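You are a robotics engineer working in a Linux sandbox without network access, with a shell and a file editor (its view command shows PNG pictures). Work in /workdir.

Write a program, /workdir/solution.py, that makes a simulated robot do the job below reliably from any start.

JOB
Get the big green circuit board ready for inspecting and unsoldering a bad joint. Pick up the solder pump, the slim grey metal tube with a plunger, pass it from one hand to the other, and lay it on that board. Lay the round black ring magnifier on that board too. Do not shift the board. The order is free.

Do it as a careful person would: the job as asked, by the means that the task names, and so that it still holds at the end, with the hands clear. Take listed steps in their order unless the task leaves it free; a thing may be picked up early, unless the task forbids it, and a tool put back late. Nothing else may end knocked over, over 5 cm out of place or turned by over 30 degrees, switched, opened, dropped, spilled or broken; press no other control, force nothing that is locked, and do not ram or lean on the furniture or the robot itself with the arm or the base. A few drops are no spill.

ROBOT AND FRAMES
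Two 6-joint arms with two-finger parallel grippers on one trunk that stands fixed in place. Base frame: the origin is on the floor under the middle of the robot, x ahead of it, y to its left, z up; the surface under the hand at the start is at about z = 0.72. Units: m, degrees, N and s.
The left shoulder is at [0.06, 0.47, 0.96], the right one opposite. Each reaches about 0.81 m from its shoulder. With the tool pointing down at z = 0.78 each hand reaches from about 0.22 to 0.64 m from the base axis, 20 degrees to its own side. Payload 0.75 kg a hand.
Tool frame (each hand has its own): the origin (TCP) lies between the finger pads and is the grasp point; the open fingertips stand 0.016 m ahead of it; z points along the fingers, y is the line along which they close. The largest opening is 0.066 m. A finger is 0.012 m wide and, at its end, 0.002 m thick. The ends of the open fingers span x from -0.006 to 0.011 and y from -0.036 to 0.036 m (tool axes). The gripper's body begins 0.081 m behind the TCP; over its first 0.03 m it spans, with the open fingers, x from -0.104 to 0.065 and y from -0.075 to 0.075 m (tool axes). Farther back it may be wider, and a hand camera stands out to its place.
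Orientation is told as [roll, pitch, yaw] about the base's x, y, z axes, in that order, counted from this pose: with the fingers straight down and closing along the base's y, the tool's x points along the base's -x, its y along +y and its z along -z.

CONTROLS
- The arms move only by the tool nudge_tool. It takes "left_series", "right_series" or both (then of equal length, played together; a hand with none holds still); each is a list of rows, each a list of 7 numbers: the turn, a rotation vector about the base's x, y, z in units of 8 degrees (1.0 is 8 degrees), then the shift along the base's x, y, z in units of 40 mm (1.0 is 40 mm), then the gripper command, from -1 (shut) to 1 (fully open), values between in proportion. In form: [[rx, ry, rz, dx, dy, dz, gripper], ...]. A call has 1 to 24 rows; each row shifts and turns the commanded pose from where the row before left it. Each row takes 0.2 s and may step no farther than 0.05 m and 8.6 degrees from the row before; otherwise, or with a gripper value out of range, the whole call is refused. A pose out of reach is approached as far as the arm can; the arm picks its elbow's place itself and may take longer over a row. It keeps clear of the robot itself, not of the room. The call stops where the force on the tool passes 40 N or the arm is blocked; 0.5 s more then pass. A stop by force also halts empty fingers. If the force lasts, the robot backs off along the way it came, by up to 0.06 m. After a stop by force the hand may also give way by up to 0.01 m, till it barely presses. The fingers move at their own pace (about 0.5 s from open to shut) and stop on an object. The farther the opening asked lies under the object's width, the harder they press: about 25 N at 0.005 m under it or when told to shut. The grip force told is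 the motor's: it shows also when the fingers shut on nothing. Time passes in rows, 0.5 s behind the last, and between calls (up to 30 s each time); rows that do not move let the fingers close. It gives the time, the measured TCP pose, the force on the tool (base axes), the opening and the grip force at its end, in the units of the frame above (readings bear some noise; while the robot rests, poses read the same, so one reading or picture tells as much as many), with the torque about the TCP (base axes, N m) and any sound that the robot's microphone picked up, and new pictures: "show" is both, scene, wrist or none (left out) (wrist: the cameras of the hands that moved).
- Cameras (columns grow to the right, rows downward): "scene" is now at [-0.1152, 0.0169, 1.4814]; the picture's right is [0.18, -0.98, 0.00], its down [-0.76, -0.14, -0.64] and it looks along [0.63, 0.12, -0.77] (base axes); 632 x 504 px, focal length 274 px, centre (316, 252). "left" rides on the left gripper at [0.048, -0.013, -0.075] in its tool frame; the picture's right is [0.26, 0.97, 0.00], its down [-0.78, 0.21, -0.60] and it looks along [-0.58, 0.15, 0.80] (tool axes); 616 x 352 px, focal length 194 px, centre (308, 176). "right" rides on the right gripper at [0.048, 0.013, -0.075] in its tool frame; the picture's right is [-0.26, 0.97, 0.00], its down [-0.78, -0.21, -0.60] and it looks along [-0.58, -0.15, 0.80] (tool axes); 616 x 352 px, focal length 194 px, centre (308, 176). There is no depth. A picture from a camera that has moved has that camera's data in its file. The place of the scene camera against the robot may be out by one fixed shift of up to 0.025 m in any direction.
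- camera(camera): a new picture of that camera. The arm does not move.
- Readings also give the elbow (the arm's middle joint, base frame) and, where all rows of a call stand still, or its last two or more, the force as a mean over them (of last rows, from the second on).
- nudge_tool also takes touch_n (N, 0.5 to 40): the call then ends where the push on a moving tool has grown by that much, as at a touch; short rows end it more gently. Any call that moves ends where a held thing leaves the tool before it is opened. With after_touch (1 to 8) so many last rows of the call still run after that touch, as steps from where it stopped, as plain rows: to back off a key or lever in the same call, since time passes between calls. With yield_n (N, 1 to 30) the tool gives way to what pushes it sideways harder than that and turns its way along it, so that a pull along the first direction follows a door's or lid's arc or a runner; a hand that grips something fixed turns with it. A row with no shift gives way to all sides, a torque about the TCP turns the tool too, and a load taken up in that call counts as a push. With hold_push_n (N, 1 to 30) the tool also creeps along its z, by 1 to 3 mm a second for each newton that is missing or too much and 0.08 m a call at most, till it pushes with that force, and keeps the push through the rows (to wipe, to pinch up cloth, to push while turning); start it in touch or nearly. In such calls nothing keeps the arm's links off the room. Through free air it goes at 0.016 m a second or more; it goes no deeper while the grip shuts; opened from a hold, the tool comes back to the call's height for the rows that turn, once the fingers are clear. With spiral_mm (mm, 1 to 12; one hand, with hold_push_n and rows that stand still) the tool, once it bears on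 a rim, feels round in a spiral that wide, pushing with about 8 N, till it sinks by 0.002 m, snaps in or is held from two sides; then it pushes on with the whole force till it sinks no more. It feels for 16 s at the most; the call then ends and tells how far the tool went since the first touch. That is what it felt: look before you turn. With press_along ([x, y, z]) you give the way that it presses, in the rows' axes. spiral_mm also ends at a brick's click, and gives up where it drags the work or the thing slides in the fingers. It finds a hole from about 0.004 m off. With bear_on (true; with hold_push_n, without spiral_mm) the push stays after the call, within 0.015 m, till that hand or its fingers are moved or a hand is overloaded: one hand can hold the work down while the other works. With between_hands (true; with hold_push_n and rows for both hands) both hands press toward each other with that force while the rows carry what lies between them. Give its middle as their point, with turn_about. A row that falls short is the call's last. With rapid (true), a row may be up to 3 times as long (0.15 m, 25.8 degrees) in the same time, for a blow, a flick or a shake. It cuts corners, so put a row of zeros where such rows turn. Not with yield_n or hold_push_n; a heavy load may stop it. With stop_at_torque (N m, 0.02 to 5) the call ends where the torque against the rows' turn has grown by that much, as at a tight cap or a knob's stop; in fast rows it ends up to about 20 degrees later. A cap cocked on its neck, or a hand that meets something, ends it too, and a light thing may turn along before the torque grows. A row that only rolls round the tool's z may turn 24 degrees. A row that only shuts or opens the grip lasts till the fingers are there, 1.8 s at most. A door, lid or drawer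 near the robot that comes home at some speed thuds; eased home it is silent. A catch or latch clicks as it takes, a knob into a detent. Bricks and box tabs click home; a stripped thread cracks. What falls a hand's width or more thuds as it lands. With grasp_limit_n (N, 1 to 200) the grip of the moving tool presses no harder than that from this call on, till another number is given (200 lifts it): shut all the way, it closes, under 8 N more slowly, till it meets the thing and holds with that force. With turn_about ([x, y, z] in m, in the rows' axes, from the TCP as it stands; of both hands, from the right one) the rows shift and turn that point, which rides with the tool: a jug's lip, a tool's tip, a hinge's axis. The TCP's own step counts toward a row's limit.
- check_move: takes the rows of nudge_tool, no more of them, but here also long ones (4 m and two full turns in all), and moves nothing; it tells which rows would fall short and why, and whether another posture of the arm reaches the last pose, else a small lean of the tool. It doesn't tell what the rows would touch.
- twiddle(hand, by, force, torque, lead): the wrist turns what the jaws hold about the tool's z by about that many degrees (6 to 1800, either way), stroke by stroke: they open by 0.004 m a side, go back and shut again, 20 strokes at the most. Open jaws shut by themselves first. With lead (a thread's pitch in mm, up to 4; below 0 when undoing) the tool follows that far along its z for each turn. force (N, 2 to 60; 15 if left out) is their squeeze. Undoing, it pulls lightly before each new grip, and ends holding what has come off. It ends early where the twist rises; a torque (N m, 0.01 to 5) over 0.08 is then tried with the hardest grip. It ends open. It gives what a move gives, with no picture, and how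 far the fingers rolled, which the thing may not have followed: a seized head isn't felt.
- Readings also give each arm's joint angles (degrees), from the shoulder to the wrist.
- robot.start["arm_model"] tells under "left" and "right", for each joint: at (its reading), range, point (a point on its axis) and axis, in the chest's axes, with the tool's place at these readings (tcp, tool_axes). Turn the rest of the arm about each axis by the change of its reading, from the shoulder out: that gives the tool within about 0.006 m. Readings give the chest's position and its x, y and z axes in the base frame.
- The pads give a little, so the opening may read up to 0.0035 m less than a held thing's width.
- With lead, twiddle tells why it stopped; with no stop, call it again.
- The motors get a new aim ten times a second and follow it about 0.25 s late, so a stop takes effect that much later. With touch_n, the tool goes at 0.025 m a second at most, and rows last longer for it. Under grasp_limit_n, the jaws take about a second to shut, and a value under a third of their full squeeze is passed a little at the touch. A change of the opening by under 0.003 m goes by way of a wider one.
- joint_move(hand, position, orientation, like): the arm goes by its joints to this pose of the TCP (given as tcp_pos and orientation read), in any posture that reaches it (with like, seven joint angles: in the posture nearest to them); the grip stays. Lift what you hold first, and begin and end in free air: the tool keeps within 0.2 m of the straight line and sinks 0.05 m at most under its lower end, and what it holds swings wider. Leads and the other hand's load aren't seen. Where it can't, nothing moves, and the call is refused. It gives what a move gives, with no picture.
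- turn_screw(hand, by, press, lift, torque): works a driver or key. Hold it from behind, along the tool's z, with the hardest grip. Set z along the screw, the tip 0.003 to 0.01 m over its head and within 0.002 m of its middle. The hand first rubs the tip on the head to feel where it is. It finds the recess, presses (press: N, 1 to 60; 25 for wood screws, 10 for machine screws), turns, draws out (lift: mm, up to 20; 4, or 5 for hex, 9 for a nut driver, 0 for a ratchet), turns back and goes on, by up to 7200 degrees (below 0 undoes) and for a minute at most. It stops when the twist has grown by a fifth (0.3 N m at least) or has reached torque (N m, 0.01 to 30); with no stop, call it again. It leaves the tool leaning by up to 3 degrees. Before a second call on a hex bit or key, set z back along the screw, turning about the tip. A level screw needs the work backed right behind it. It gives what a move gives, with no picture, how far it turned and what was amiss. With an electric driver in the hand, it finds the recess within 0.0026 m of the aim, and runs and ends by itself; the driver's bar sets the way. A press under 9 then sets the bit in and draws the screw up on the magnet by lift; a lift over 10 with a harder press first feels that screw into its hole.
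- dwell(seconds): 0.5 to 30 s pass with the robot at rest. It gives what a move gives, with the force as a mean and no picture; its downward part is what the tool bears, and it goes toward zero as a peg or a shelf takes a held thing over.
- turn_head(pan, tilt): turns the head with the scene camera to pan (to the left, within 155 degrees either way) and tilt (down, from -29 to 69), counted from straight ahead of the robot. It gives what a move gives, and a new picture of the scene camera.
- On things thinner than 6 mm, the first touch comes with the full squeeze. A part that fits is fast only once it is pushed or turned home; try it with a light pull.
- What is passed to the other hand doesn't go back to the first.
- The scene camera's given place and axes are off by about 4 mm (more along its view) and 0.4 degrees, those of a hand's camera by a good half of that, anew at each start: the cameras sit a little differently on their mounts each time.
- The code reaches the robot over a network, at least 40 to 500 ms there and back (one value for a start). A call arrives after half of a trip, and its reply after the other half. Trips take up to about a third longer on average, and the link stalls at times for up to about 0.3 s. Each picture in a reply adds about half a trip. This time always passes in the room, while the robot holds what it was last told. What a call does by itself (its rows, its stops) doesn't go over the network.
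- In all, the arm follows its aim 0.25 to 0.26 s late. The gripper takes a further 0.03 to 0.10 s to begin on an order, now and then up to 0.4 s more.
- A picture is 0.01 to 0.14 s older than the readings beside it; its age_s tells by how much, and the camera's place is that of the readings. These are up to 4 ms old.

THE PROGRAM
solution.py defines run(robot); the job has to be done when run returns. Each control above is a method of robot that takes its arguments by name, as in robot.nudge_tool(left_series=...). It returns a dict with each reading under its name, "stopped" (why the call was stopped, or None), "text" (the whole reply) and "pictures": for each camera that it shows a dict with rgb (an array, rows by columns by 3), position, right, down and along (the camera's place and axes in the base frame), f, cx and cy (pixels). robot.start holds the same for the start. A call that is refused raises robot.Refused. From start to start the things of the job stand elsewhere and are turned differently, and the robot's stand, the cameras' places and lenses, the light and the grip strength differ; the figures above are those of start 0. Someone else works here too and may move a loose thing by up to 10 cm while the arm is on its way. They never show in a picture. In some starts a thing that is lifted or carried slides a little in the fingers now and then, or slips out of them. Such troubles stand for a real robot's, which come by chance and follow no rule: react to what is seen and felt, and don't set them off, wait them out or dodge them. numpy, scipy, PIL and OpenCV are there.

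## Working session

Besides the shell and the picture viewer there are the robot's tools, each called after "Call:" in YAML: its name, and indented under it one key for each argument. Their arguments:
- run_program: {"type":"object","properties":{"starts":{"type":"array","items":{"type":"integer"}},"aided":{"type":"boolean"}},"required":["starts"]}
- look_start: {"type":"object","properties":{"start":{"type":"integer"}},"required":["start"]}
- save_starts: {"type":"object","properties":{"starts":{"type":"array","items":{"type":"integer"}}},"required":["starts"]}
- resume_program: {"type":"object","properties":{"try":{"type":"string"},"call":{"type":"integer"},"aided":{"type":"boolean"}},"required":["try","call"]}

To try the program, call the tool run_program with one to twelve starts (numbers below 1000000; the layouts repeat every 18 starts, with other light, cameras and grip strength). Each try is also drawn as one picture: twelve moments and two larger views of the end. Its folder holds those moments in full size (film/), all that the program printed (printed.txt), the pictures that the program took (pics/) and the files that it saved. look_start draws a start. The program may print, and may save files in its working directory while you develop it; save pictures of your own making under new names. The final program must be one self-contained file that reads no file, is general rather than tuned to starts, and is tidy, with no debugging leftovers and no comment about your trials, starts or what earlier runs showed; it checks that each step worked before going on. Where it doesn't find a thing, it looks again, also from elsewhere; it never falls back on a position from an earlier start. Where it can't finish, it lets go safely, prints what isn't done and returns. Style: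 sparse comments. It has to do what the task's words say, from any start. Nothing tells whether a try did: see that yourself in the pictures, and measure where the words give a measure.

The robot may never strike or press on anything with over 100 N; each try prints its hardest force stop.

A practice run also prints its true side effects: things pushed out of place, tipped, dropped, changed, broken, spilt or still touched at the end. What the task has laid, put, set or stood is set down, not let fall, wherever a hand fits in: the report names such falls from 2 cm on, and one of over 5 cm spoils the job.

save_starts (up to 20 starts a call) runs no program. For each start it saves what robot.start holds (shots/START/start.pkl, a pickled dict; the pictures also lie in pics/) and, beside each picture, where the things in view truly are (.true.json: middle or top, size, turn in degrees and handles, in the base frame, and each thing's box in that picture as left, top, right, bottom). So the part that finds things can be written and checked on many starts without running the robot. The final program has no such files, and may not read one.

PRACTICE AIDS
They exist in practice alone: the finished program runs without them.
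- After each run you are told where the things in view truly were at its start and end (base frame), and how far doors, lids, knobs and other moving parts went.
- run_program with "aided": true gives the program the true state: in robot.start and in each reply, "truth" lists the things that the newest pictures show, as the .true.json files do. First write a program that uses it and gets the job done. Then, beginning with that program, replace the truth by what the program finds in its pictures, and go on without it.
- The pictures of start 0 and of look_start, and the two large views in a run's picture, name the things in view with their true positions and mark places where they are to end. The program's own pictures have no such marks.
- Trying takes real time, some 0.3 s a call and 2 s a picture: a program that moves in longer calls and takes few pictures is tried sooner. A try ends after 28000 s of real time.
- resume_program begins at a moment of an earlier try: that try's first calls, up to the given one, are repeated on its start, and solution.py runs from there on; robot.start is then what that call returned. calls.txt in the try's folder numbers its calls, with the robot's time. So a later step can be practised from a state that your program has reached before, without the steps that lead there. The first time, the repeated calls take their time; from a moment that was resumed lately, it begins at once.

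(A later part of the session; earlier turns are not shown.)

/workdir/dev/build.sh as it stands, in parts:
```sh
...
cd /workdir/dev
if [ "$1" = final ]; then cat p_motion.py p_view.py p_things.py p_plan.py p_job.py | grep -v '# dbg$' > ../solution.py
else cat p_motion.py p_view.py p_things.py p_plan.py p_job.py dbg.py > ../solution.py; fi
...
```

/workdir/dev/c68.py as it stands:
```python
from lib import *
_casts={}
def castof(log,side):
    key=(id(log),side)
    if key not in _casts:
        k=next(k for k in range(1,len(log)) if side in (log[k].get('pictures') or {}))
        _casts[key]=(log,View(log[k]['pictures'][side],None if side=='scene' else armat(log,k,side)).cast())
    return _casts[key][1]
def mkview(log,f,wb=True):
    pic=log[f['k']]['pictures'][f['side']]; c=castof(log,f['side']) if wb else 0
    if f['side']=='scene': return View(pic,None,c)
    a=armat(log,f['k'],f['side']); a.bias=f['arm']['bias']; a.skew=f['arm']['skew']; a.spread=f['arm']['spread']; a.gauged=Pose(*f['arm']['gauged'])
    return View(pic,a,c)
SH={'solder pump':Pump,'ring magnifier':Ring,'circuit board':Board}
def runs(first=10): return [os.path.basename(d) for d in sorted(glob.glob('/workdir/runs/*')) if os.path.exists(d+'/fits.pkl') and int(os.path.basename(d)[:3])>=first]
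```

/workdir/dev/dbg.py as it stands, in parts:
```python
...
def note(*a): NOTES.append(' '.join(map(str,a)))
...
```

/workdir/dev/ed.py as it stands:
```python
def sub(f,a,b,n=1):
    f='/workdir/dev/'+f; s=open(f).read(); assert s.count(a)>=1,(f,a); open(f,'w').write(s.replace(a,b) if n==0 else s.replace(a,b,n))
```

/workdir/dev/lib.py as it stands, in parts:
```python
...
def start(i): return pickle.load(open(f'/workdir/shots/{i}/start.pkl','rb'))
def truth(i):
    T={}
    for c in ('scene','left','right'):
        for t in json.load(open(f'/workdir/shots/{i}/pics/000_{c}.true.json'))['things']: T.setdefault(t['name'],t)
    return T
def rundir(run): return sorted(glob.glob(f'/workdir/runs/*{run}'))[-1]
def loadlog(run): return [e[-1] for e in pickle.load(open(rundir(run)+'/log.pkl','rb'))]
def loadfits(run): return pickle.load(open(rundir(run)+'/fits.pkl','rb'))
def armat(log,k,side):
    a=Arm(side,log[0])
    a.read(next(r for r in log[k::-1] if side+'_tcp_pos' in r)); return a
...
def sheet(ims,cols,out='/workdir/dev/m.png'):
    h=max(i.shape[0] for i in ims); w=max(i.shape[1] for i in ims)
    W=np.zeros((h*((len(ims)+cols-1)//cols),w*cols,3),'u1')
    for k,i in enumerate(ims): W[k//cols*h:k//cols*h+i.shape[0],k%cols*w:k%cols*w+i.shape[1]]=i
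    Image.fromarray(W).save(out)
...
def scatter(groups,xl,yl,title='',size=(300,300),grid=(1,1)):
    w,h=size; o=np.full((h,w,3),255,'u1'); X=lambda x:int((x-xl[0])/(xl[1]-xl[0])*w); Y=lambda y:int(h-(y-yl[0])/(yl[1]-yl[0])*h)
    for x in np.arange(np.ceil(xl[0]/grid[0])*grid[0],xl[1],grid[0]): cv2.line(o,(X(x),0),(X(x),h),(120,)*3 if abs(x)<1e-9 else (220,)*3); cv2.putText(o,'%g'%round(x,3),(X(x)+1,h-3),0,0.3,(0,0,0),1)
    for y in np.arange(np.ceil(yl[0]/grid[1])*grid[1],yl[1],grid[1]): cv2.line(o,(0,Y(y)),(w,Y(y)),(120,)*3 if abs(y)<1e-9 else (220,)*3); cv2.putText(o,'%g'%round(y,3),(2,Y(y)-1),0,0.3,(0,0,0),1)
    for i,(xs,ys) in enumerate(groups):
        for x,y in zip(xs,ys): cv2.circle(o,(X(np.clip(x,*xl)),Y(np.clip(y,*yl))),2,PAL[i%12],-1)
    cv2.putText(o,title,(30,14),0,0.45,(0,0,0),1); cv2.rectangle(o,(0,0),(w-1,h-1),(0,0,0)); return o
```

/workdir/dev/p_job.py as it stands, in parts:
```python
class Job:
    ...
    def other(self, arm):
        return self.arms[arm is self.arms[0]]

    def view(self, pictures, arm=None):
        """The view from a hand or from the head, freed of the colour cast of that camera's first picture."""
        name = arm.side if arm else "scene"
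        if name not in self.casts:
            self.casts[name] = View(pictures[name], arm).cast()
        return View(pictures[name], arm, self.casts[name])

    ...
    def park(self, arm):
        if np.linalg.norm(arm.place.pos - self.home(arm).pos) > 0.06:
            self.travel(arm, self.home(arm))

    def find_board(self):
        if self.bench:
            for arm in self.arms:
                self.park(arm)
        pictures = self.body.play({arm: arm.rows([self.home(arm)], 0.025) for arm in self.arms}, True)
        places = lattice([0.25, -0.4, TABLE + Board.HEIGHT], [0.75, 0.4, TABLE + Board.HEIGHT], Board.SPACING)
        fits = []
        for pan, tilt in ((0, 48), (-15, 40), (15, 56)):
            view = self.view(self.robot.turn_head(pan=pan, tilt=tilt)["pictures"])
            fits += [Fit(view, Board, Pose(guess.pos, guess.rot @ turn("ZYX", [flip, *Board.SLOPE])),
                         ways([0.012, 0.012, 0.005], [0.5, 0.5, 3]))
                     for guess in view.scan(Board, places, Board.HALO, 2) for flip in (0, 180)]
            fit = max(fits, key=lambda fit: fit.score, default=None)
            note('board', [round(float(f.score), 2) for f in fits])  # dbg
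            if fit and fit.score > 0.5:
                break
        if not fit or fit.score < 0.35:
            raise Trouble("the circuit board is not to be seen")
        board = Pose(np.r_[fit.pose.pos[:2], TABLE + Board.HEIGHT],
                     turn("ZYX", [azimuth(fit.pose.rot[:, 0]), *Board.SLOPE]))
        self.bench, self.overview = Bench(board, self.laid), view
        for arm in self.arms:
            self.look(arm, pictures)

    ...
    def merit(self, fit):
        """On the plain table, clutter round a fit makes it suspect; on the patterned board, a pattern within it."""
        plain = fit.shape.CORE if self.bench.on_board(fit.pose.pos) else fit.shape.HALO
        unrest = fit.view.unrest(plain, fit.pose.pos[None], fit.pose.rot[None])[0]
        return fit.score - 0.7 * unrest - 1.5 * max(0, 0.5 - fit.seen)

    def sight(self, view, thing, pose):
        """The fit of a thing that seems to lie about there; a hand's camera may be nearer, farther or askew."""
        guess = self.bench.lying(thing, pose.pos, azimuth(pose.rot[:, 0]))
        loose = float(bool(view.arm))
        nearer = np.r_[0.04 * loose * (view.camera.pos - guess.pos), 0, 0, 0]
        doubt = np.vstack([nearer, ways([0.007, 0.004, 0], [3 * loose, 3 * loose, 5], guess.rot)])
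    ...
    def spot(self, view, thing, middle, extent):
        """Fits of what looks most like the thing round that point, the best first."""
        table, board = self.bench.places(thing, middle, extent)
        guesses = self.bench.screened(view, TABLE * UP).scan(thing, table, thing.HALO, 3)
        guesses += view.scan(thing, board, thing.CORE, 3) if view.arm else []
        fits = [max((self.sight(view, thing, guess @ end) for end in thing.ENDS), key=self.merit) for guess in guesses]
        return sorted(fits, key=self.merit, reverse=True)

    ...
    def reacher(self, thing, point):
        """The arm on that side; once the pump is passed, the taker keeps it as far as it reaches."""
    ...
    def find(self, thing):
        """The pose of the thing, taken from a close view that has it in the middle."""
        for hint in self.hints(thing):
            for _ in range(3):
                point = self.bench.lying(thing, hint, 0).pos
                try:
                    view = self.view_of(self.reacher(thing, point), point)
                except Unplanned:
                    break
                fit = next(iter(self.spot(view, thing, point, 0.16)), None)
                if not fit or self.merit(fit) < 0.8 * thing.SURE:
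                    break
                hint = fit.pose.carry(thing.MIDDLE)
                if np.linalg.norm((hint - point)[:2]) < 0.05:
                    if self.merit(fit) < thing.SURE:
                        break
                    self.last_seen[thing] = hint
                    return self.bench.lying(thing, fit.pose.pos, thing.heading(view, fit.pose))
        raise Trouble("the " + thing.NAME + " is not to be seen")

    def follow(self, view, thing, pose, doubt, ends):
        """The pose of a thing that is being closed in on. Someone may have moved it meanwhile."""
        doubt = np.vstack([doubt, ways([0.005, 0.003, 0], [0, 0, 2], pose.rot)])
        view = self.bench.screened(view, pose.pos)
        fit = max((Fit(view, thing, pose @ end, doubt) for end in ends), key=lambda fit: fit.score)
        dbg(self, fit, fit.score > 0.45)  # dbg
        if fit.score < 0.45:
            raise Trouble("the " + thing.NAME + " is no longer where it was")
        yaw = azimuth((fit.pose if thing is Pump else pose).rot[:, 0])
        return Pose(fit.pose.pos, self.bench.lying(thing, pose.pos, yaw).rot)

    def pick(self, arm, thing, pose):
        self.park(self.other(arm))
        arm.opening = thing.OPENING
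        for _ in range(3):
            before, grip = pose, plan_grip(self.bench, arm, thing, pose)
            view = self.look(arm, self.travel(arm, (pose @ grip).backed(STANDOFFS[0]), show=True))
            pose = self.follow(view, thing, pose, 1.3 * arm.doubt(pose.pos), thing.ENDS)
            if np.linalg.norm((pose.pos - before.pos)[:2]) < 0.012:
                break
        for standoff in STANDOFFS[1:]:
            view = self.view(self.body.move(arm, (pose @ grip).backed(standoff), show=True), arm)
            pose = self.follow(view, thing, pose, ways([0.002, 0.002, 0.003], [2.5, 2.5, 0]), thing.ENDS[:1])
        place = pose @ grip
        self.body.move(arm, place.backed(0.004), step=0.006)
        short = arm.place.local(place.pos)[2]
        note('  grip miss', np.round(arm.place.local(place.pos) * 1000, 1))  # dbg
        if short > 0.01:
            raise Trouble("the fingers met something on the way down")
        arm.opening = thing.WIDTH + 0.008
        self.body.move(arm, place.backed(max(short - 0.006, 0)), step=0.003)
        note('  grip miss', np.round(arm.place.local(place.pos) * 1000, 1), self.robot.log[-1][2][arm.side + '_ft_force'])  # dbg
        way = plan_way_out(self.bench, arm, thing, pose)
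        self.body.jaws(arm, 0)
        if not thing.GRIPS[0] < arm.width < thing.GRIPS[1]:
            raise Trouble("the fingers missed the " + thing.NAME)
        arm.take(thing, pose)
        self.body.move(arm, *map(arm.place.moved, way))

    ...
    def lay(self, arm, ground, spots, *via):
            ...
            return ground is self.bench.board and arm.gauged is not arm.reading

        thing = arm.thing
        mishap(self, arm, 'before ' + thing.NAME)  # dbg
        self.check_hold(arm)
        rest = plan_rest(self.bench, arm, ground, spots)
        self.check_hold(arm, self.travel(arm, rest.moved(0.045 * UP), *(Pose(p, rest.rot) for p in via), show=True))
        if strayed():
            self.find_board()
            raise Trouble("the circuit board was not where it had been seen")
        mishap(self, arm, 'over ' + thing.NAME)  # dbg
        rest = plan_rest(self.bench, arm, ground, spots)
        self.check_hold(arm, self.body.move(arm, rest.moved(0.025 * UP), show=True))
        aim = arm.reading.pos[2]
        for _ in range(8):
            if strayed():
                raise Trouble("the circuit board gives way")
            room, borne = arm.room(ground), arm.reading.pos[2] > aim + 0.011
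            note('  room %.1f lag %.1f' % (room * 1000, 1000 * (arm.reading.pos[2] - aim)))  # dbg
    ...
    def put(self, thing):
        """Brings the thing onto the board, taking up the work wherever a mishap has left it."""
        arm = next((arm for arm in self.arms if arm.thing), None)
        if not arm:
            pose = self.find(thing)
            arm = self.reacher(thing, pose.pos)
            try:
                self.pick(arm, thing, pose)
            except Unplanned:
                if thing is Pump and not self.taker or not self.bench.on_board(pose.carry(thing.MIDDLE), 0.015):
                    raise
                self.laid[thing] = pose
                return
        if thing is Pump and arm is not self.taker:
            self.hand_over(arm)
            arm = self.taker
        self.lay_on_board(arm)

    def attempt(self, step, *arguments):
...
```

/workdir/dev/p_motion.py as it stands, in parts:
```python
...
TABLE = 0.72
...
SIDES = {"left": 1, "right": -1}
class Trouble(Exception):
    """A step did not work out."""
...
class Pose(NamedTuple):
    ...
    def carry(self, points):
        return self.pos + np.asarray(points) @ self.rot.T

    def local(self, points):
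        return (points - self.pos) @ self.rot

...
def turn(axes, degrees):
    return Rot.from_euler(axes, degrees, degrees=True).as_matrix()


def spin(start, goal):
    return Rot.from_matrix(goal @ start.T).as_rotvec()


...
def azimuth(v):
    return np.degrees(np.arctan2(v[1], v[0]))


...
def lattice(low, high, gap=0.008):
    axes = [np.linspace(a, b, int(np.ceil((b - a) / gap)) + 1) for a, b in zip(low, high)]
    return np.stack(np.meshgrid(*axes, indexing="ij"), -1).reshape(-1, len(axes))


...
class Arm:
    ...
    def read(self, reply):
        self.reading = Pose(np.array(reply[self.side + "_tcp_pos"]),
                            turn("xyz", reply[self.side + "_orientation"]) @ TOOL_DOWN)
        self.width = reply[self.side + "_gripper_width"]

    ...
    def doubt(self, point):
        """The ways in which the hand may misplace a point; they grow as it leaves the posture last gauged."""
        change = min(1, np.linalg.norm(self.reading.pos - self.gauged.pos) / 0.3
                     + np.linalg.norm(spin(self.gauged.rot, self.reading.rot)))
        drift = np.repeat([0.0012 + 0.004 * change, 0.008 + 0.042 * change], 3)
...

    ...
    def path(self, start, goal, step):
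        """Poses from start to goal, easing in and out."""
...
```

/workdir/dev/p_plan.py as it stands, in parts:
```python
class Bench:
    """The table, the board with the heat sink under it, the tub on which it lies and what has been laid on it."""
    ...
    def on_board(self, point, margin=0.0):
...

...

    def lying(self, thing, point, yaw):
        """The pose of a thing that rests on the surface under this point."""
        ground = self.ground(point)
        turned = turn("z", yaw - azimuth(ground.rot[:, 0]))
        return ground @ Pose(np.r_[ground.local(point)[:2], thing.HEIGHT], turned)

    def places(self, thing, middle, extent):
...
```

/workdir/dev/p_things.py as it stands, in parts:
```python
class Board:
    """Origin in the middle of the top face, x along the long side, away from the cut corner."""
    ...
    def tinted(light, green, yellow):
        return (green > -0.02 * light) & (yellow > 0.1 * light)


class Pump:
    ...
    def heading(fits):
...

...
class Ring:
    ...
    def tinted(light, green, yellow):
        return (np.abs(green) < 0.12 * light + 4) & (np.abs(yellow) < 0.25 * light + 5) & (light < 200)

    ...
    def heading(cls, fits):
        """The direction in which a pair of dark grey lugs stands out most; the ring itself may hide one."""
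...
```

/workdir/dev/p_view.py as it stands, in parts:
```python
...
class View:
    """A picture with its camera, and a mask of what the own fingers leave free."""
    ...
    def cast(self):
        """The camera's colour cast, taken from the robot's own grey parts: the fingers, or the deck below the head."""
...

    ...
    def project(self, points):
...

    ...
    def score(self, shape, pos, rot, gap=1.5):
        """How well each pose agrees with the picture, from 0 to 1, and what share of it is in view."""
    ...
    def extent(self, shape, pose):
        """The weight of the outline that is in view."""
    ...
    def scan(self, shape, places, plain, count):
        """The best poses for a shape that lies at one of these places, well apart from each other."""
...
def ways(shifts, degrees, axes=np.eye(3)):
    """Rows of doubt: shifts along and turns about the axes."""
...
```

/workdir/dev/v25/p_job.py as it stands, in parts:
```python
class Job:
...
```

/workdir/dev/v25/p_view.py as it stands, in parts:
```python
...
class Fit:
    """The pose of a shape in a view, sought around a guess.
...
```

```bash
cd /workdir/dev; python - <<'E'
from ed import sub
sub('p_plan.py','''    def lying(self, thing, point, yaw):
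        """The pose of a thing that rests on the surface under this point."""
        ground = self.ground(point)
        turned = turn("z", yaw - azimuth(ground.rot[:, 0]))
        return ground @ Pose(np.r_[ground.local(point)[:2], thing.HEIGHT], turned)
''','''    def level(self, point, yaw):
        """The pose at this point that is level with the surface under it."""
        ground = self.ground(point)
        return Pose(point, ground.rot @ turn("z", yaw - azimuth(ground.rot[:, 0])))

    def lying(self, thing, point, yaw):
        """The pose of a thing that rests on the surface under this point."""
        ground = self.ground(point)
        return self.level(ground.carry(np.r_[ground.local(point)[:2], thing.HEIGHT]), yaw)
''')
sub('p_job.py','''        """The pose of the thing, taken from a close view that has it in the middle."""''','''        """The fit of the thing in a close view that has it in the middle."""''')
sub('p_job.py','''                    return self.bench.lying(thing, fit.pose.pos, thing.heading(view, fit.pose))
''','''                    return fit
''')
sub('p_job.py','''        """The pose of a thing that is being closed in on.''','''        """The fit of a thing that is being closed in on.''')
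sub('p_job.py','''        yaw = azimuth((fit.pose if thing is Pump else pose).rot[:, 0])
        return Pose(fit.pose.pos, self.bench.lying(thing, pose.pos, yaw).rot)

    def pick(self, arm, thing, pose):
        self.park(self.other(arm))
        arm.opening = thing.OPENING
''','''        return fit

    def pick(self, arm, thing, fit):
        self.park(self.other(arm))
        arm.opening = thing.OPENING
        fits, pose = [fit], self.bench.lying(thing, fit.pose.pos, thing.heading([fit]))
''')
sub('p_job.py','''            pose = self.follow(view, thing, pose, 1.3 * arm.doubt(pose.pos), thing.ENDS)
            if np.linalg.norm((pose.pos - before.pos)[:2]) < 0.012:
''','''            fits.append(self.follow(view, thing, pose, 1.3 * arm.doubt(pose.pos), thing.ENDS))
            pose = self.bench.level(fits[-1].pose.pos, thing.heading(fits))
            if np.linalg.norm((pose.pos - before.pos)[:2]) < 0.012 and np.linalg.norm(spin(before.rot, pose.rot)) < 0.2:
''')
sub('p_job.py','''            pose = self.follow(view, thing, pose, ways([0.002, 0.002, 0.003], [2.5, 2.5, 0]), thing.ENDS[:1])
''','''            fit = self.follow(view, thing, pose, ways([0.002, 0.002, 0.003], [2.5, 2.5, 0]), thing.ENDS[:1])
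            pose = self.bench.level(fit.pose.pos, azimuth(fit.pose.rot[:, 0]))
''')
sub('p_job.py','''            pose = self.find(thing)
            arm = self.reacher(thing, pose.pos)
            try:
                self.pick(arm, thing, pose)
            except Unplanned:
                if thing is Pump and not self.taker or not self.bench.on_board(pose.carry(thing.MIDDLE), 0.015):
                    raise
                self.laid[thing] = pose
''','''            fit = self.find(thing)
            arm = self.reacher(thing, fit.pose.pos)
            try:
                self.pick(arm, thing, fit)
            except Unplanned:
                if thing is Pump and not self.taker or not self.bench.on_board(fit.pose.carry(thing.MIDDLE), 0.015):
                    raise
                self.laid[thing] = fit.pose
''')
E
cat > rs.py <<'E'
# rescoring of all logged fits with and without the white balance
from c68 import *
out=[]
for run in runs(17):
    log=loadlog(run); fits,_=loadfits(run); names=[e[0] for e in pickle.load(open(rundir(run)+'/log.pkl','rb'))]
    if 'left' not in (log[1].get('pictures') or {}): continue
    for f in fits:
        if f['score']<0.1: continue
        pos,rot=f['pose']; sh=SH[f['shape']]
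        a,b=(mkview(log,f,wb).score(sh,pos[None],rot[None])[0][0] for wb in (False,True))
        out.append((run,f['k'],f['side'],f['shape'],f['held'],f['good'],a,b))
pickle.dump(out,open('rs.pkl','wb'))
ims=[]
for sh in SH:
    ims.append(scatter([([o[6] for o in out if o[3]==sh and o[5]==g],[o[7] for o in out if o[3]==sh and o[5]==g]) for g in (False,True)],(0,1),(0,1),sh,(500,500),(.1,.1)))
sheet(ims,3)
print([(o[0],o[1],o[2][0],o[3][:4],round(o[6],2),round(o[7],2)) for o in out if o[5] and o[7]<o[6]-0.08][:40])
E
time python rs.py; python t.py | tail -20
```

```text
824
0 (  -0 p -0 r  0) c118 sl16 out 0 meet( -10 p 12 r-50)z0.865 lay( -29 p 12 r  0)[-48  27  10] ( -58 p 18 r -0) c36 sl16 out 3 lay( -26 p 18 r  0)[-127  -12    8] | 2.80 0.00 0.00 2.43 0.34 2.80 0.86 0.05 0.76 t0.5
1 (  -0 p-12 r 24) c12 sl16 out 34 meet( -10 p 12 r-50)z0.865 lay( -39 p 12 r  0)[-48  27  10] ( 112 p 18 r  0) c100 sl15 out 3 lay( -37 p 18 r  0)[-127  -12    8] | 2.80 4.92 0.52 2.44 0.00 2.80 0.09 0.01 0.25 t0.9
2 (  -0 p -0 r -6) c34 sl12 out 15 meet( -10 p 12 r-50)z0.865 lay( -32 p 12 r  0)[-48  27  10] (  95 p 18 r  0) c79 sl26 out 3 lay( -30 p 18 r  0)[-127  -12    8] | 2.80 0.26 0.31 2.43 0.00 2.80 0.00 0.00 0.52 t0.4
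3 (  -0 p -0 r  0) c156 sl28 out 0 meet( -10 p 12 r-50)z0.865 lay( -35 p 12 r  0)[-48  27  10] ( -87 p 18 r  0) c56 sl17 out 3 lay( -33 p 18 r  0)[-127  -12    8] | 2.80 0.00 0.00 2.43 0.49 2.80 0.00 0.00 0.40 t0.3
4 (  -0 p 24 r  0) c20 sl19 out 93 meet(  -0 p 12 r-55)z0.864 lay( -35 p 12 r  0)[-48  27  10] ( -95 p 21 r  0) c57 sl6 out 31 lay( -32 p 21 r  0)[-127  -12    8] | 2.80 1.20 1.08 2.88 0.37 2.80 1.07 0.43 0.42 t0.8
5 (  -0 p -6 r -6) c182 sl15 out 1 meet( -20 p 12 r-45)z0.865 lay( -35 p 12 r  0)[-48  27  10] ( -53 p 12 r  0) c46 sl16 out 2 lay( -33 p 12 r  0)[-127  -12    8] | 2.80 0.18 0.00 2.41 0.52 2.80 0.18 0.00 0.62 t0.4
6 (  -0 p -0 r 12) c23 sl19 out 17 meet( -20 p 12 r-50)z0.865 lay( -41 p 15 r  0)[-48  27  12] ( -95 p 18 r  0) c79 sl16 out 3 lay( -39 p 18 r -0)[-127  -12    8] | 2.80 0.65 0.18 2.44 1.18 2.80 0.00 0.00 0.47 t0.4
7 (  -0 p -6 r  6) c134 sl18 out 1 meet( -20 p 12 r-45)z0.865 lay( -41 p 15 r  0)[-48  27  12] (  40 p 18 r  0) c109 sl24 out 3 lay( -39 p 18 r  0)[-127  -12    8] | 2.80 0.18 0.00 2.41 1.20 2.80 0.50 0.00 0.46 t0.4
8 (  -0 p -0 r -6) c125 sl11 out 1 meet( -10 p 12 r-50)z0.865 lay( -29 p 12 r  0)[-48  27  10] (  37 p 18 r -0) c173 sl17 out 3 lay( -26 p 18 r  0)[-127  -12    8] | 2.80 0.35 0.14 2.43 0.34 2.80 0.00 0.00 0.75 t0.4
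9 (  -0 p -6 r  0) c23 sl15 out 30 meet( -20 p 12 r-45)z0.865 lay( -39 p 12 r  0)[-48  27  10] ( -83 p 18 r  0) c51 sl16 out 18 lay( -37 p 18 r  0)[-127  -12    8] | 2.80 0.23 0.44 2.41 0.00 2.80 0.50 0.18 0.22 t0.5
10 (  -0 p  6 r 24) c16 sl14 out 33 meet( -10 p 12 r-45)z0.865 lay( -35 p 12 r  0)[-48  27  10] (  97 p 18 r  0) c81 sl16 out 3 lay( -33 p 18 r  0)[-127  -12    8] | 2.80 3.54 0.36 2.38 0.45 2.80 0.00 0.00 0.40 t0.6
11 (  -0 p -0 r  0) c137 sl24 out 0 meet( -10 p 12 r-50)z0.865 lay( -35 p 12 r  0)[-48  27  10] (  68 p 18 r  0) c218 sl26 out 3 lay( -33 p 18 r  0)[-127  -12    8] | 2.80 0.00 0.00 2.43 0.49 2.80 0.00 0.00 0.40 t0.3
12 ( 180 p -0 r  0) c116 sl21 out 0 meet( -10 p 12 r-50)z0.865 lay( -35 p 12 r  0)[-48  27  10] (  43 p 18 r  0) c113 sl22 out 3 lay( -33 p 18 r  0)[-127  -12    8] | 2.80 0.45 0.00 2.43 0.48 2.80 0.00 0.00 0.40 t0.4
13 (  -0 p -0 r  0) c136 sl20 out 0 meet( -10 p 12 r-50)z0.865 lay( -39 p 12 r  0)[-85  40  10] ( -62 p 18 r  0) c50 sl15 out 3 lay( -35 p 21 r  0)[-127  -12    9] | 2.80 0.00 0.00 2.43 2.73 2.80 0.51 0.00 3.18 t0.4
14 (  -0 p -0 r  0) c38 sl20 out 0 meet( -10 p 12 r-50)z0.865 lay( -33 p 12 r  0)[-85  40  10] (  17 p 18 r  0) c204 sl14 out 3 lay( -41 p 21 r  0)[-135  -35    9] | 2.80 0.00 0.09 2.43 2.35 2.80 0.05 0.02 2.33 t0.4
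15 (  -0 p -6 r  0) c52 sl14 out 1 meet( -20 p 12 r-45)z0.865 lay( -32 p 12 r  0)[-48  27  10] (   9 p 18 r  0) c52 sl19 out 3 lay( -30 p 18 r  0)[-127  -12    8] | 2.80 0.11 0.04 2.41 0.00 2.80 0.00 0.00 0.58 t0.4
16 (  -0 p -0 r  0) c172 sl27 out 0 meet( -10 p 12 r-50)z0.865 lay( -35 p 12 r -0)[-48  27  10] ( -73 p 18 r  0) c37 sl12 out 17 lay( -33 p 18 r  0)[-127  -12    8] | 2.80 0.00 0.00 2.43 0.48 2.80 0.12 0.18 0.40 t0.4
17 (  -0 p -0 r  0) c136 sl25 out 0 meet( -10 p 12 r-50)z0.865 lay( -35 p 12 r  0)[-48  27  10] (-150 p 18 r  0) c185 sl20 out 3 lay( -33 p 18 r  0)[-127  -12    8] | 2.80 0.00 0.00 2.43 0.48 2.80 0.00 0.00 0.40 t0.4Traceback (most recent call last):
  File "/workdir/dev/rs.py", line 10, in <module>
    a,b=(mkview(log,f,wb).score(sh,pos[None],rot[None])[0][0] for wb in (False,True))
    ^^^
  File "/workdir/dev/rs.py", line 10, in <genexpr>
    a,b=(mkview(log,f,wb).score(sh,pos[None],rot[None])[0][0] for wb in (False,True))
         ~~~~~~^^^^^^^^^^
  File "/workdir/dev/c68.py", line 10, in mkview
    pic=log[f['k']]['pictures'][f['side']]; c=castof(log,f['side']) if wb else 0
        ~~~~~~~~~~~~~~~~~~~~~~~^^^^^^^^^^^
KeyError: 'left'

real	0m0.753s
user	0m0.703s
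sys	0m0.102s
```

View /workdir/dev/m.png

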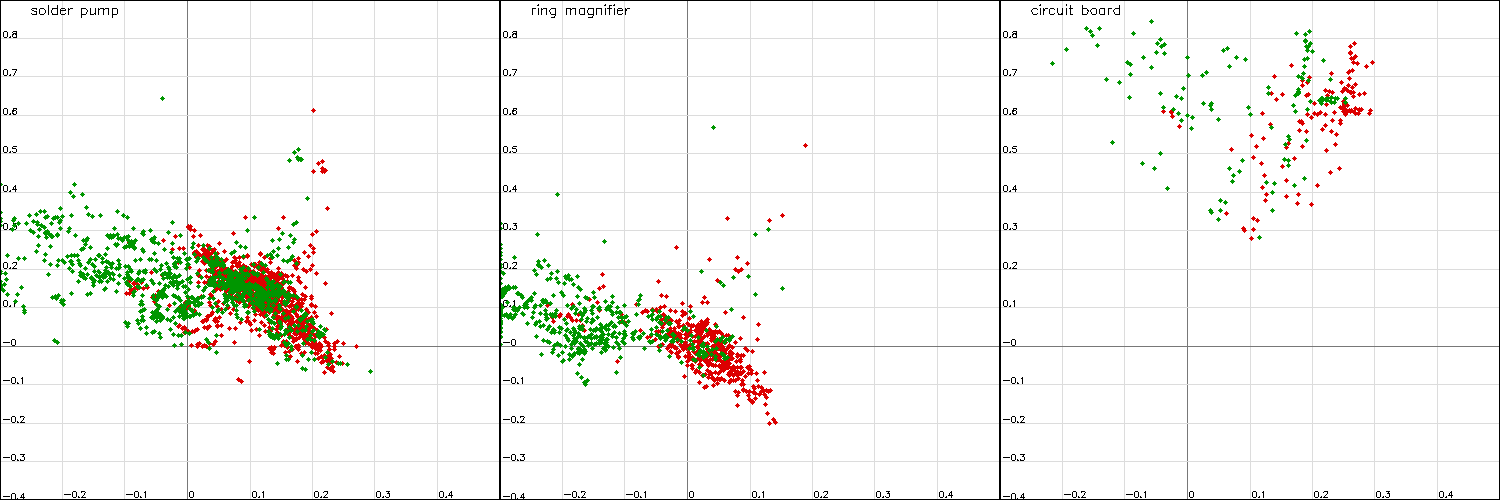

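```bash
cd /workdir/dev; python - <<'E'
from ed import sub
sub('c68.py',"    return View(pic,a,c)\n","    v=View(pic,a,c); v.camera=Pose(*f['camera']); return v\n")
sub('rs.py',"if f['score']<0.1: continue","if f['score']<0.1 or f['side'] not in (log[f['k']].get('pictures') or {}): continue")
E
time python rs.py
```

```text
[('020_start55', 35, 's', 'ring', np.float64(0.78), np.float64(0.54)), ('022_start55', 6, 'r', 'sold', np.float64(0.82), np.float64(0.63)), ('022_start55', 7, 'r', 'sold', np.float64(0.84), np.float64(0.64)), ('022_start55', 47, 's', 'ring', np.float64(0.76), np.float64(0.53)), ('023_start66', 3, 's', 'sold', np.float64(0.41), np.float64(0.33))]
real	2m38.728s
user	2m6.093s
sys	0m31.636s
```

View /workdir/dev/m.png

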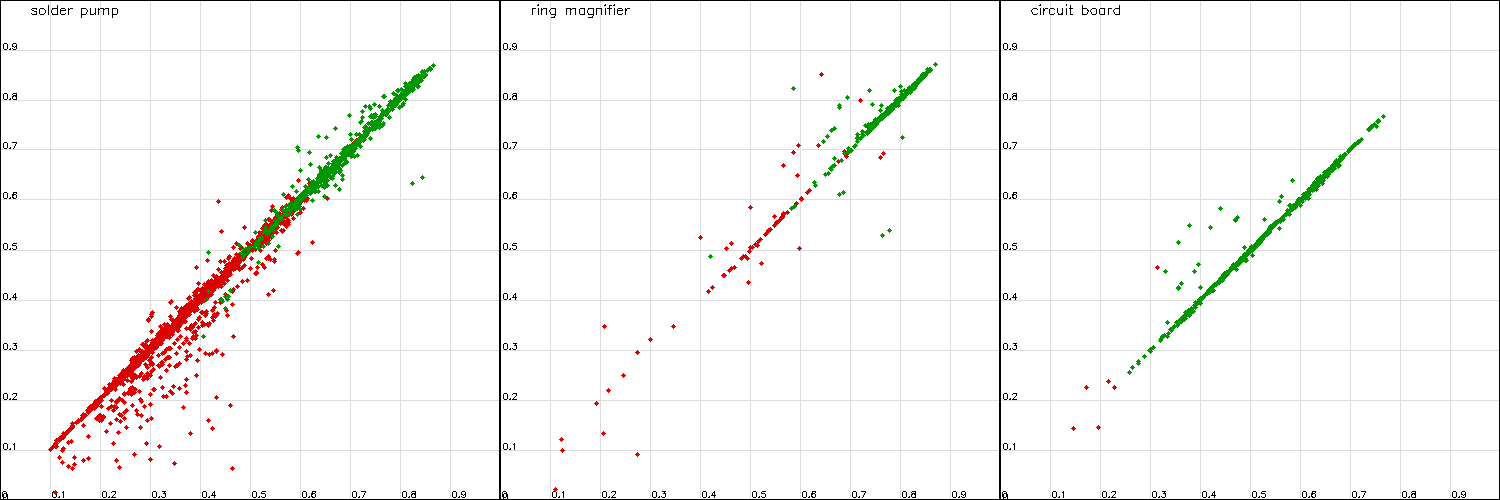

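```bash
cd /workdir/dev; cat > sc.py <<'E'
from lib import *
from multiprocessing import Pool
def one(i):
    s=start(i); T=truth(i); pic=s['pictures']['scene']; view=View(pic,None,View(pic).cast())
    vis={t['name'] for t in json.load(open(f'/workdir/shots/{i}/pics/000_scene.true.json'))['things']}
    places = lattice([0.25, -0.4, TABLE + Board.HEIGHT], [0.75, 0.4, TABLE + Board.HEIGHT], Board.SPACING)
    fits=[Fit(view, Board, Pose(guess.pos, guess.rot @ turn("ZYX", [flip, *Board.SLOPE])),ways([0.012, 0.012, 0.005], [0.5, 0.5, 3])) for guess in view.scan(Board, places, Board.HALO, 2) for flip in (0, 180)]
    fit=max(fits,key=lambda f:f.score,default=None); b=np.array(T['green circuit board']['centre'])
    out=[i,fit and round(float(fit.score),2),fit and int(azimuth(fit.pose.rot[:,0])),fit and (1000*(fit.pose.pos-b)[:2]).round().tolist(),[round(float(f.score),2) for f in fits]]
    job=Job.__new__(Job); job.bench=Bench(Pose(np.r_[b[:2],0.801],turn('ZYX',[-16,*Board.SLOPE])),{})
    globals()['dbg']=lambda *a:None; job.sight.__func__.__globals__['dbg']=lambda *a:None
    for th in (Pump,Ring):
        if th.NAME not in vis: out.append(None); continue
        F=job.spot(view,th,np.array([0.46,0]),np.array([0.24,0.56]))
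        F.sort(key=lambda fit: 0.4 * np.linalg.norm(fit.pose.pos - job.bench.board.pos) - job.merit(fit))
        d=[np.linalg.norm((f.pose.carry(th.MIDDLE)-T[th.NAME]['centre'])[:2]) for f in F]
        k=next((k for k,x in enumerate(d) if x<0.06),9); out.append((k,round(float(job.merit(F[k])),2) if k<9 else 0))
    return out
if __name__=='__main__':
    ids=sorted(int(os.path.basename(d)) for d in glob.glob('/workdir/shots/*'))
    with Pool(2) as p: R=p.map(one,ids,4)
    pickle.dump(R,open('sc.pkl','wb'))
    print('board yaw',np.percentile([r[2] for r in R if r[1]],[0,5,50,95,100]),'score',np.percentile([r[1] or 0 for r in R],[0,5,25,50,95]))
    for r in R:
        if not r[1] or abs(r[2]+16)>6 or r[1]<0.42: print('B',r)
    for j,n in ((5,'pump'),(6,'ring')): print(n,sum(r[j] is not None for r in R),[(r[0],r[0]%18,r[j]) for r in R if r[j] and r[j][0]>0])
E
(export OMP_NUM_THREADS=1; time python sc.py); cat ../runs/0{17,18,19,20,21,22,23}*/dbg.txt | awk '$3=="boar"{print $2, $4}' | sort | awk '{h[$1" "int($2*20)/20]++} END{for(k in h) print k, h[k]}' | sort | tr '\n' ';'
```

```text
Still running in the background as job /tmp/bash_jobs.1000/2f18e1f3d181 (pid 7456).
```

```bash
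cat /tmp/bash_jobs.1000/2f18e1f3d181/stdout /tmp/bash_jobs.1000/2f18e1f3d181/stderr | cut -c1-2500
```

```text
board yaw [-16. -16. -16. -15. -15.] score [0.34 0.49 0.56 0.6  0.67]
B [5058, 0.34, -16, [-30.0, 5.0], [0.21, 0.22, 0.3, 0.34], (0, 0.75), (0, 0.79)]
B [5130, 0.38, -16, [-22.0, 4.0], [0.32, 0.38, 0.16, 0.18], (0, 0.77), (0, 0.79)]
B [5138, 0.41, -16, [-1.0, 5.0], [0.41, 0.38, 0.28, 0.31], (0, 0.74), (0, 0.74)]
pump 158 [(5066, 8, (1, 0.46))]
ring 158 [(10, 10, (1, 0.63)), (5104, 10, (1, 0.62))]
l 0.05 2;l 0.15 4;l 0.2 3;l 0.25 2;l 0.3 4;l 0.35 12;l 0.4 15;l 0.45 83;l 0.5 137;l 0.55 75;l 0.6 62;l 0.65 35;l 0.7 3;l 0.75 2;r 0.25 1;r 0.35 1;r 0.4 1;r 0.45 9;r 0.5 38;r 0.55 69;r 0.6 66;r 0.65 57;r 0.7 39;r 0.75 11;
real	10m17.068s
user	19m33.970s
sys	0m26.662s
```

```bash
cd /workdir/dev; python - <<'E'
from lib import *
R=pickle.load(open('sc.pkl','rb'))
m=sorted((round(sorted(r[4])[-1]-sorted(r[4])[-2],2),r[1],r[0]) for r in R); print(m[:14], m[len(m)//2])
ims=[]
for _,_,i in m[:7]+[m[80]]:
    s=start(i); pic=s['pictures']['scene']; v=View(pic); c=v.project(np.array(truth(i)['green circuit board']['centre']))
    ims.append(cv2.resize(cv2.getRectSubPix(pic['rgb'],(130,130),tuple(float(x) for x in c.round())),None,fx=3.4,fy=3.4,interpolation=cv2.INTER_CUBIC))
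sheet(ims,4)
E
```

```text
[(0.01, 0.56, 5080), (0.03, 0.41, 5138), (0.03, 0.43, 5022), (0.03, 0.54, 5), (0.03, 0.54, 5104), (0.04, 0.34, 5058), (0.04, 0.49, 5135), (0.04, 0.52, 5052), (0.05, 0.48, 5044), (0.05, 0.51, 5129), (0.05, 0.52, 5036), (0.05, 0.53, 5007), (0.05, 0.53, 5132), (0.05, 0.55, 5124)] (0.09, 0.61, 5006)
```

View /workdir/dev/m.png

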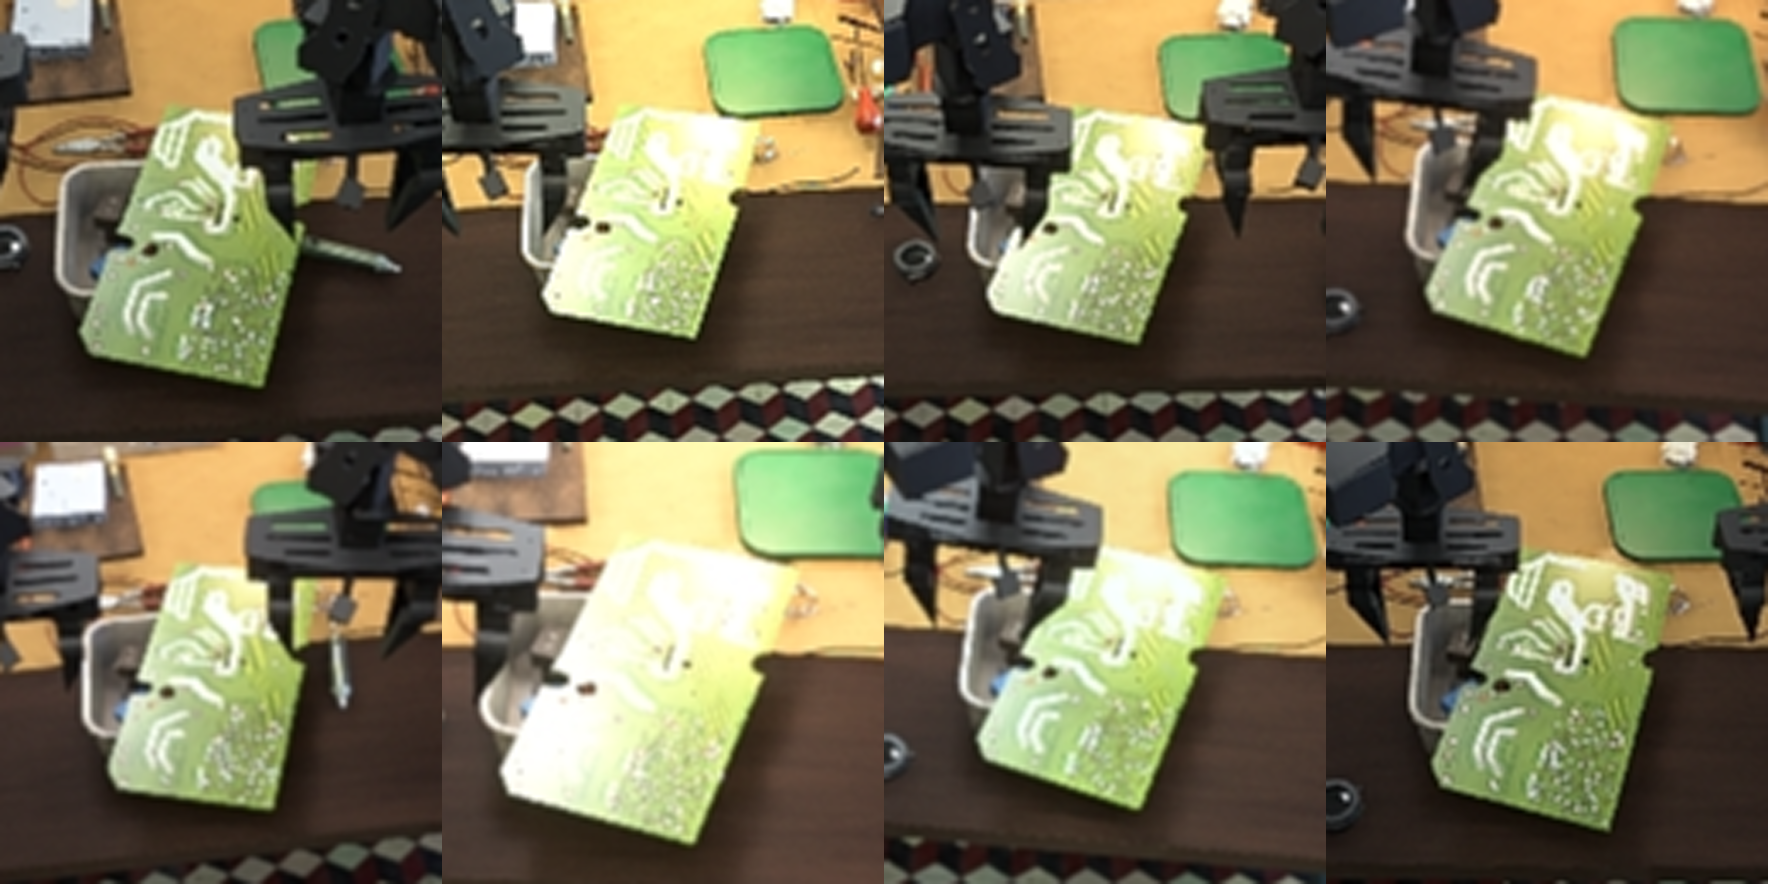

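```bash
cd /workdir/dev; python - <<'E'
from ed import sub
sub('p_things.py',"return (green > -0.02 * light) & (yellow > 0.1 * light)","return (green > -0.02 * light) & (yellow > 0.1 * light) | (light > 238)")
E
cat > fl.py <<'E'
from c68 import *
from multiprocessing import Pool
def one(run):
    log=loadlog(run)
    if 'left' not in (log[1].get('pictures') or {}) or 'scene' not in (log[2].get('pictures') or {}): return None
    view=View(log[2]['pictures']['scene'],None,castof(log,'scene'))
    places = lattice([0.25, -0.4, TABLE + Board.HEIGHT], [0.75, 0.4, TABLE + Board.HEIGHT], Board.SPACING)
    pairs=[[Fit(view, Board, Pose(guess.pos, guess.rot @ turn("ZYX", [flip, *Board.SLOPE])),ways([0.012, 0.012, 0.005], [0.5, 0.5, 3])) for flip in (0, 180)] for guess in view.scan(Board, places, Board.HALO, 2)]
    pair=max(pairs,key=lambda p:max(f.score for f in p)); pair.sort(key=lambda f:abs(azimuth(f.pose.rot[:,0])+16))
    out=[f.score for f in pair]
    for side in SIDES:
        a=armat(log,1,side); v=View(log[1]['pictures'][side],a,castof(log,side))
        out+=[Fit(v,Board,f.pose,a.doubt(f.pose.pos)).score for f in pair]+[v.extent(Board,pair[0].pose)]
    return run,np.round(out,2)
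if __name__=='__main__':
    with Pool(2) as p: R=[r for r in p.map(one,runs(17)) if r]
    for r in R: print(*r)
E
(export OMP_NUM_THREADS=1; time python fl.py)
```

```text
017_start38 [ 0.63  0.53  0.57  0.36 46.62  0.77  0.55 52.62]
017_start41 [ 0.62  0.54  0.47  0.6  24.13  0.74  0.5  70.59]
017_start51 [ 0.5   0.43  0.6   0.62 38.49  0.71  0.55 62.69]
017_start52 [ 0.57  0.5   0.42  0.23 35.57  0.72  0.48 69.71]
017_start53 [ 0.64  0.52  0.37  0.24 33.85  0.73  0.47 69.21]
017_start55 [ 0.65  0.52  0.49  0.34 43.88  0.7   0.44 87.1 ]
017_start58 [ 0.61  0.55  0.52  0.57 28.43  0.73  0.52 80.63]
017_start64 [ 0.66  0.54  0.45  0.35 33.24  0.74  0.49 71.41]
018_start54 [ 0.65  0.57  0.53  0.42 26.96  0.74  0.55 45.53]
018_start56 [ 0.61  0.5   0.57  0.47 52.67  0.65  0.49 49.08]
018_start60 [  0.68   0.54   0.2    0.15  34.08   0.74   0.43 120.96]
020_start55 [ 0.65  0.52  0.49  0.34 43.97  0.7   0.45 86.95]
020_start57 [ 0.59  0.53  0.49  0.55 32.37  0.71  0.49 80.96]
020_start59 [ 0.63  0.52  0.56  0.47 33.88  0.75  0.53 80.18]
020_start60 [  0.67   0.54   0.15   0.14  34.29   0.74   0.42 121.55]
020_start61 [  0.69   0.54   0.47   0.29  34.58   0.68   0.42 119.9 ]
020_start63 [ 0.66  0.52  0.54  0.38 44.23  0.75  0.47 76.36]
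021_start60 [  0.67   0.54   0.14   0.14  33.17   0.73   0.42 121.74]
022_start55 [ 0.65  0.53  0.49  0.36 42.78  0.7   0.45 86.62]
023_start62 [ 0.61  0.5   0.53  0.36 33.22  0.75  0.54 48.29]
023_start65 [ 0.61  0.52  0.32  0.35 24.88  0.68  0.47 66.58]
023_start66 [ 0.64  0.53  0.58  0.46 29.24  0.74  0.51 63.78]
023_start67 [  0.62   0.53   0.54   0.34  31.71   0.7    0.43 105.24]
023_start68 [ 0.49  0.45  0.62  0.61 15.79  0.72  0.5  58.49]
023_start69 [ 0.62  0.54  0.41  0.44 38.4   0.72  0.58 54.9 ]
023_start70 [ 0.47  0.41  0.6   0.48 29.04  0.7   0.48 71.88]
023_start71 [ 0.64  0.54  0.28  0.34 27.56  0.75  0.51 80.2 ]
real	2m21.730s
user	4m2.877s
sys	0m9.133s
```

```bash
cd /workdir/dev; python - <<'E'
from ed import sub
s=open('p_job.py').read()
a=s.index('        fits = []\n        for pan, tilt in ((0, 48), (-15'); b=s.index('        board = Pose(np.r_[fit.pose.pos[:2]')
s=s[:a]+'''        score, ends = 0, []
        for pan, tilt in ((0, 48), (-15, 40), (15, 56)):
            view = self.view(self.robot.turn_head(pan=pan, tilt=tilt)["pictures"])
            for guess in view.scan(Board, places, Board.HALO, 2):
                fits = [Fit(view, Board, Pose(guess.pos, guess.rot @ turn("ZYX", [flip, *Board.SLOPE])),
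                            ways([0.012, 0.012, 0.005], [0.5, 0.5, 3])) for flip in (0, 180)]
                note('board', [round(float(f.score), 2) for f in fits])  # dbg
                if max(fit.score for fit in fits) > score:
                    score, ends = max(fit.score for fit in fits), fits
            if score > 0.45:
                break
        if score < 0.3:
            raise Trouble("the circuit board is not to be seen")
        # The hand with the better view helps to tell the board's ends apart.
        near = max((self.view(pictures, arm) for arm in self.arms), key=lambda near: near.extent(Board, ends[0].pose))
        fit = max(ends, key=lambda fit: fit.score + Fit(near, Board, fit.pose, near.arm.doubt(fit.pose.pos)).score)
'''+s[b:]
open('p_job.py','w').write(s)
sub('p_job.py','''        self.find_board()
        for thing in (Pump, Ring) * 2:
''','''        for _ in range(3):
            if not self.bench:
                self.attempt(self.find_board)
        if not self.bench:
            raise Trouble("there is no board to lay things on")
        for thing in (Pump, Ring) * 2:
''')
sub('p_things.py','''        return (np.abs(green) < 0.12 * light + 4) & (np.abs(yellow) < 0.25 * light + 5) & (light < 200)''','''        return (np.abs(green + 0.01 * light) < 0.14 * light + 4) & (np.abs(yellow) < 0.25 * light + 5) & (light < 200)''')
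E
./build.sh
```

```text
1298 ../solution.py
```

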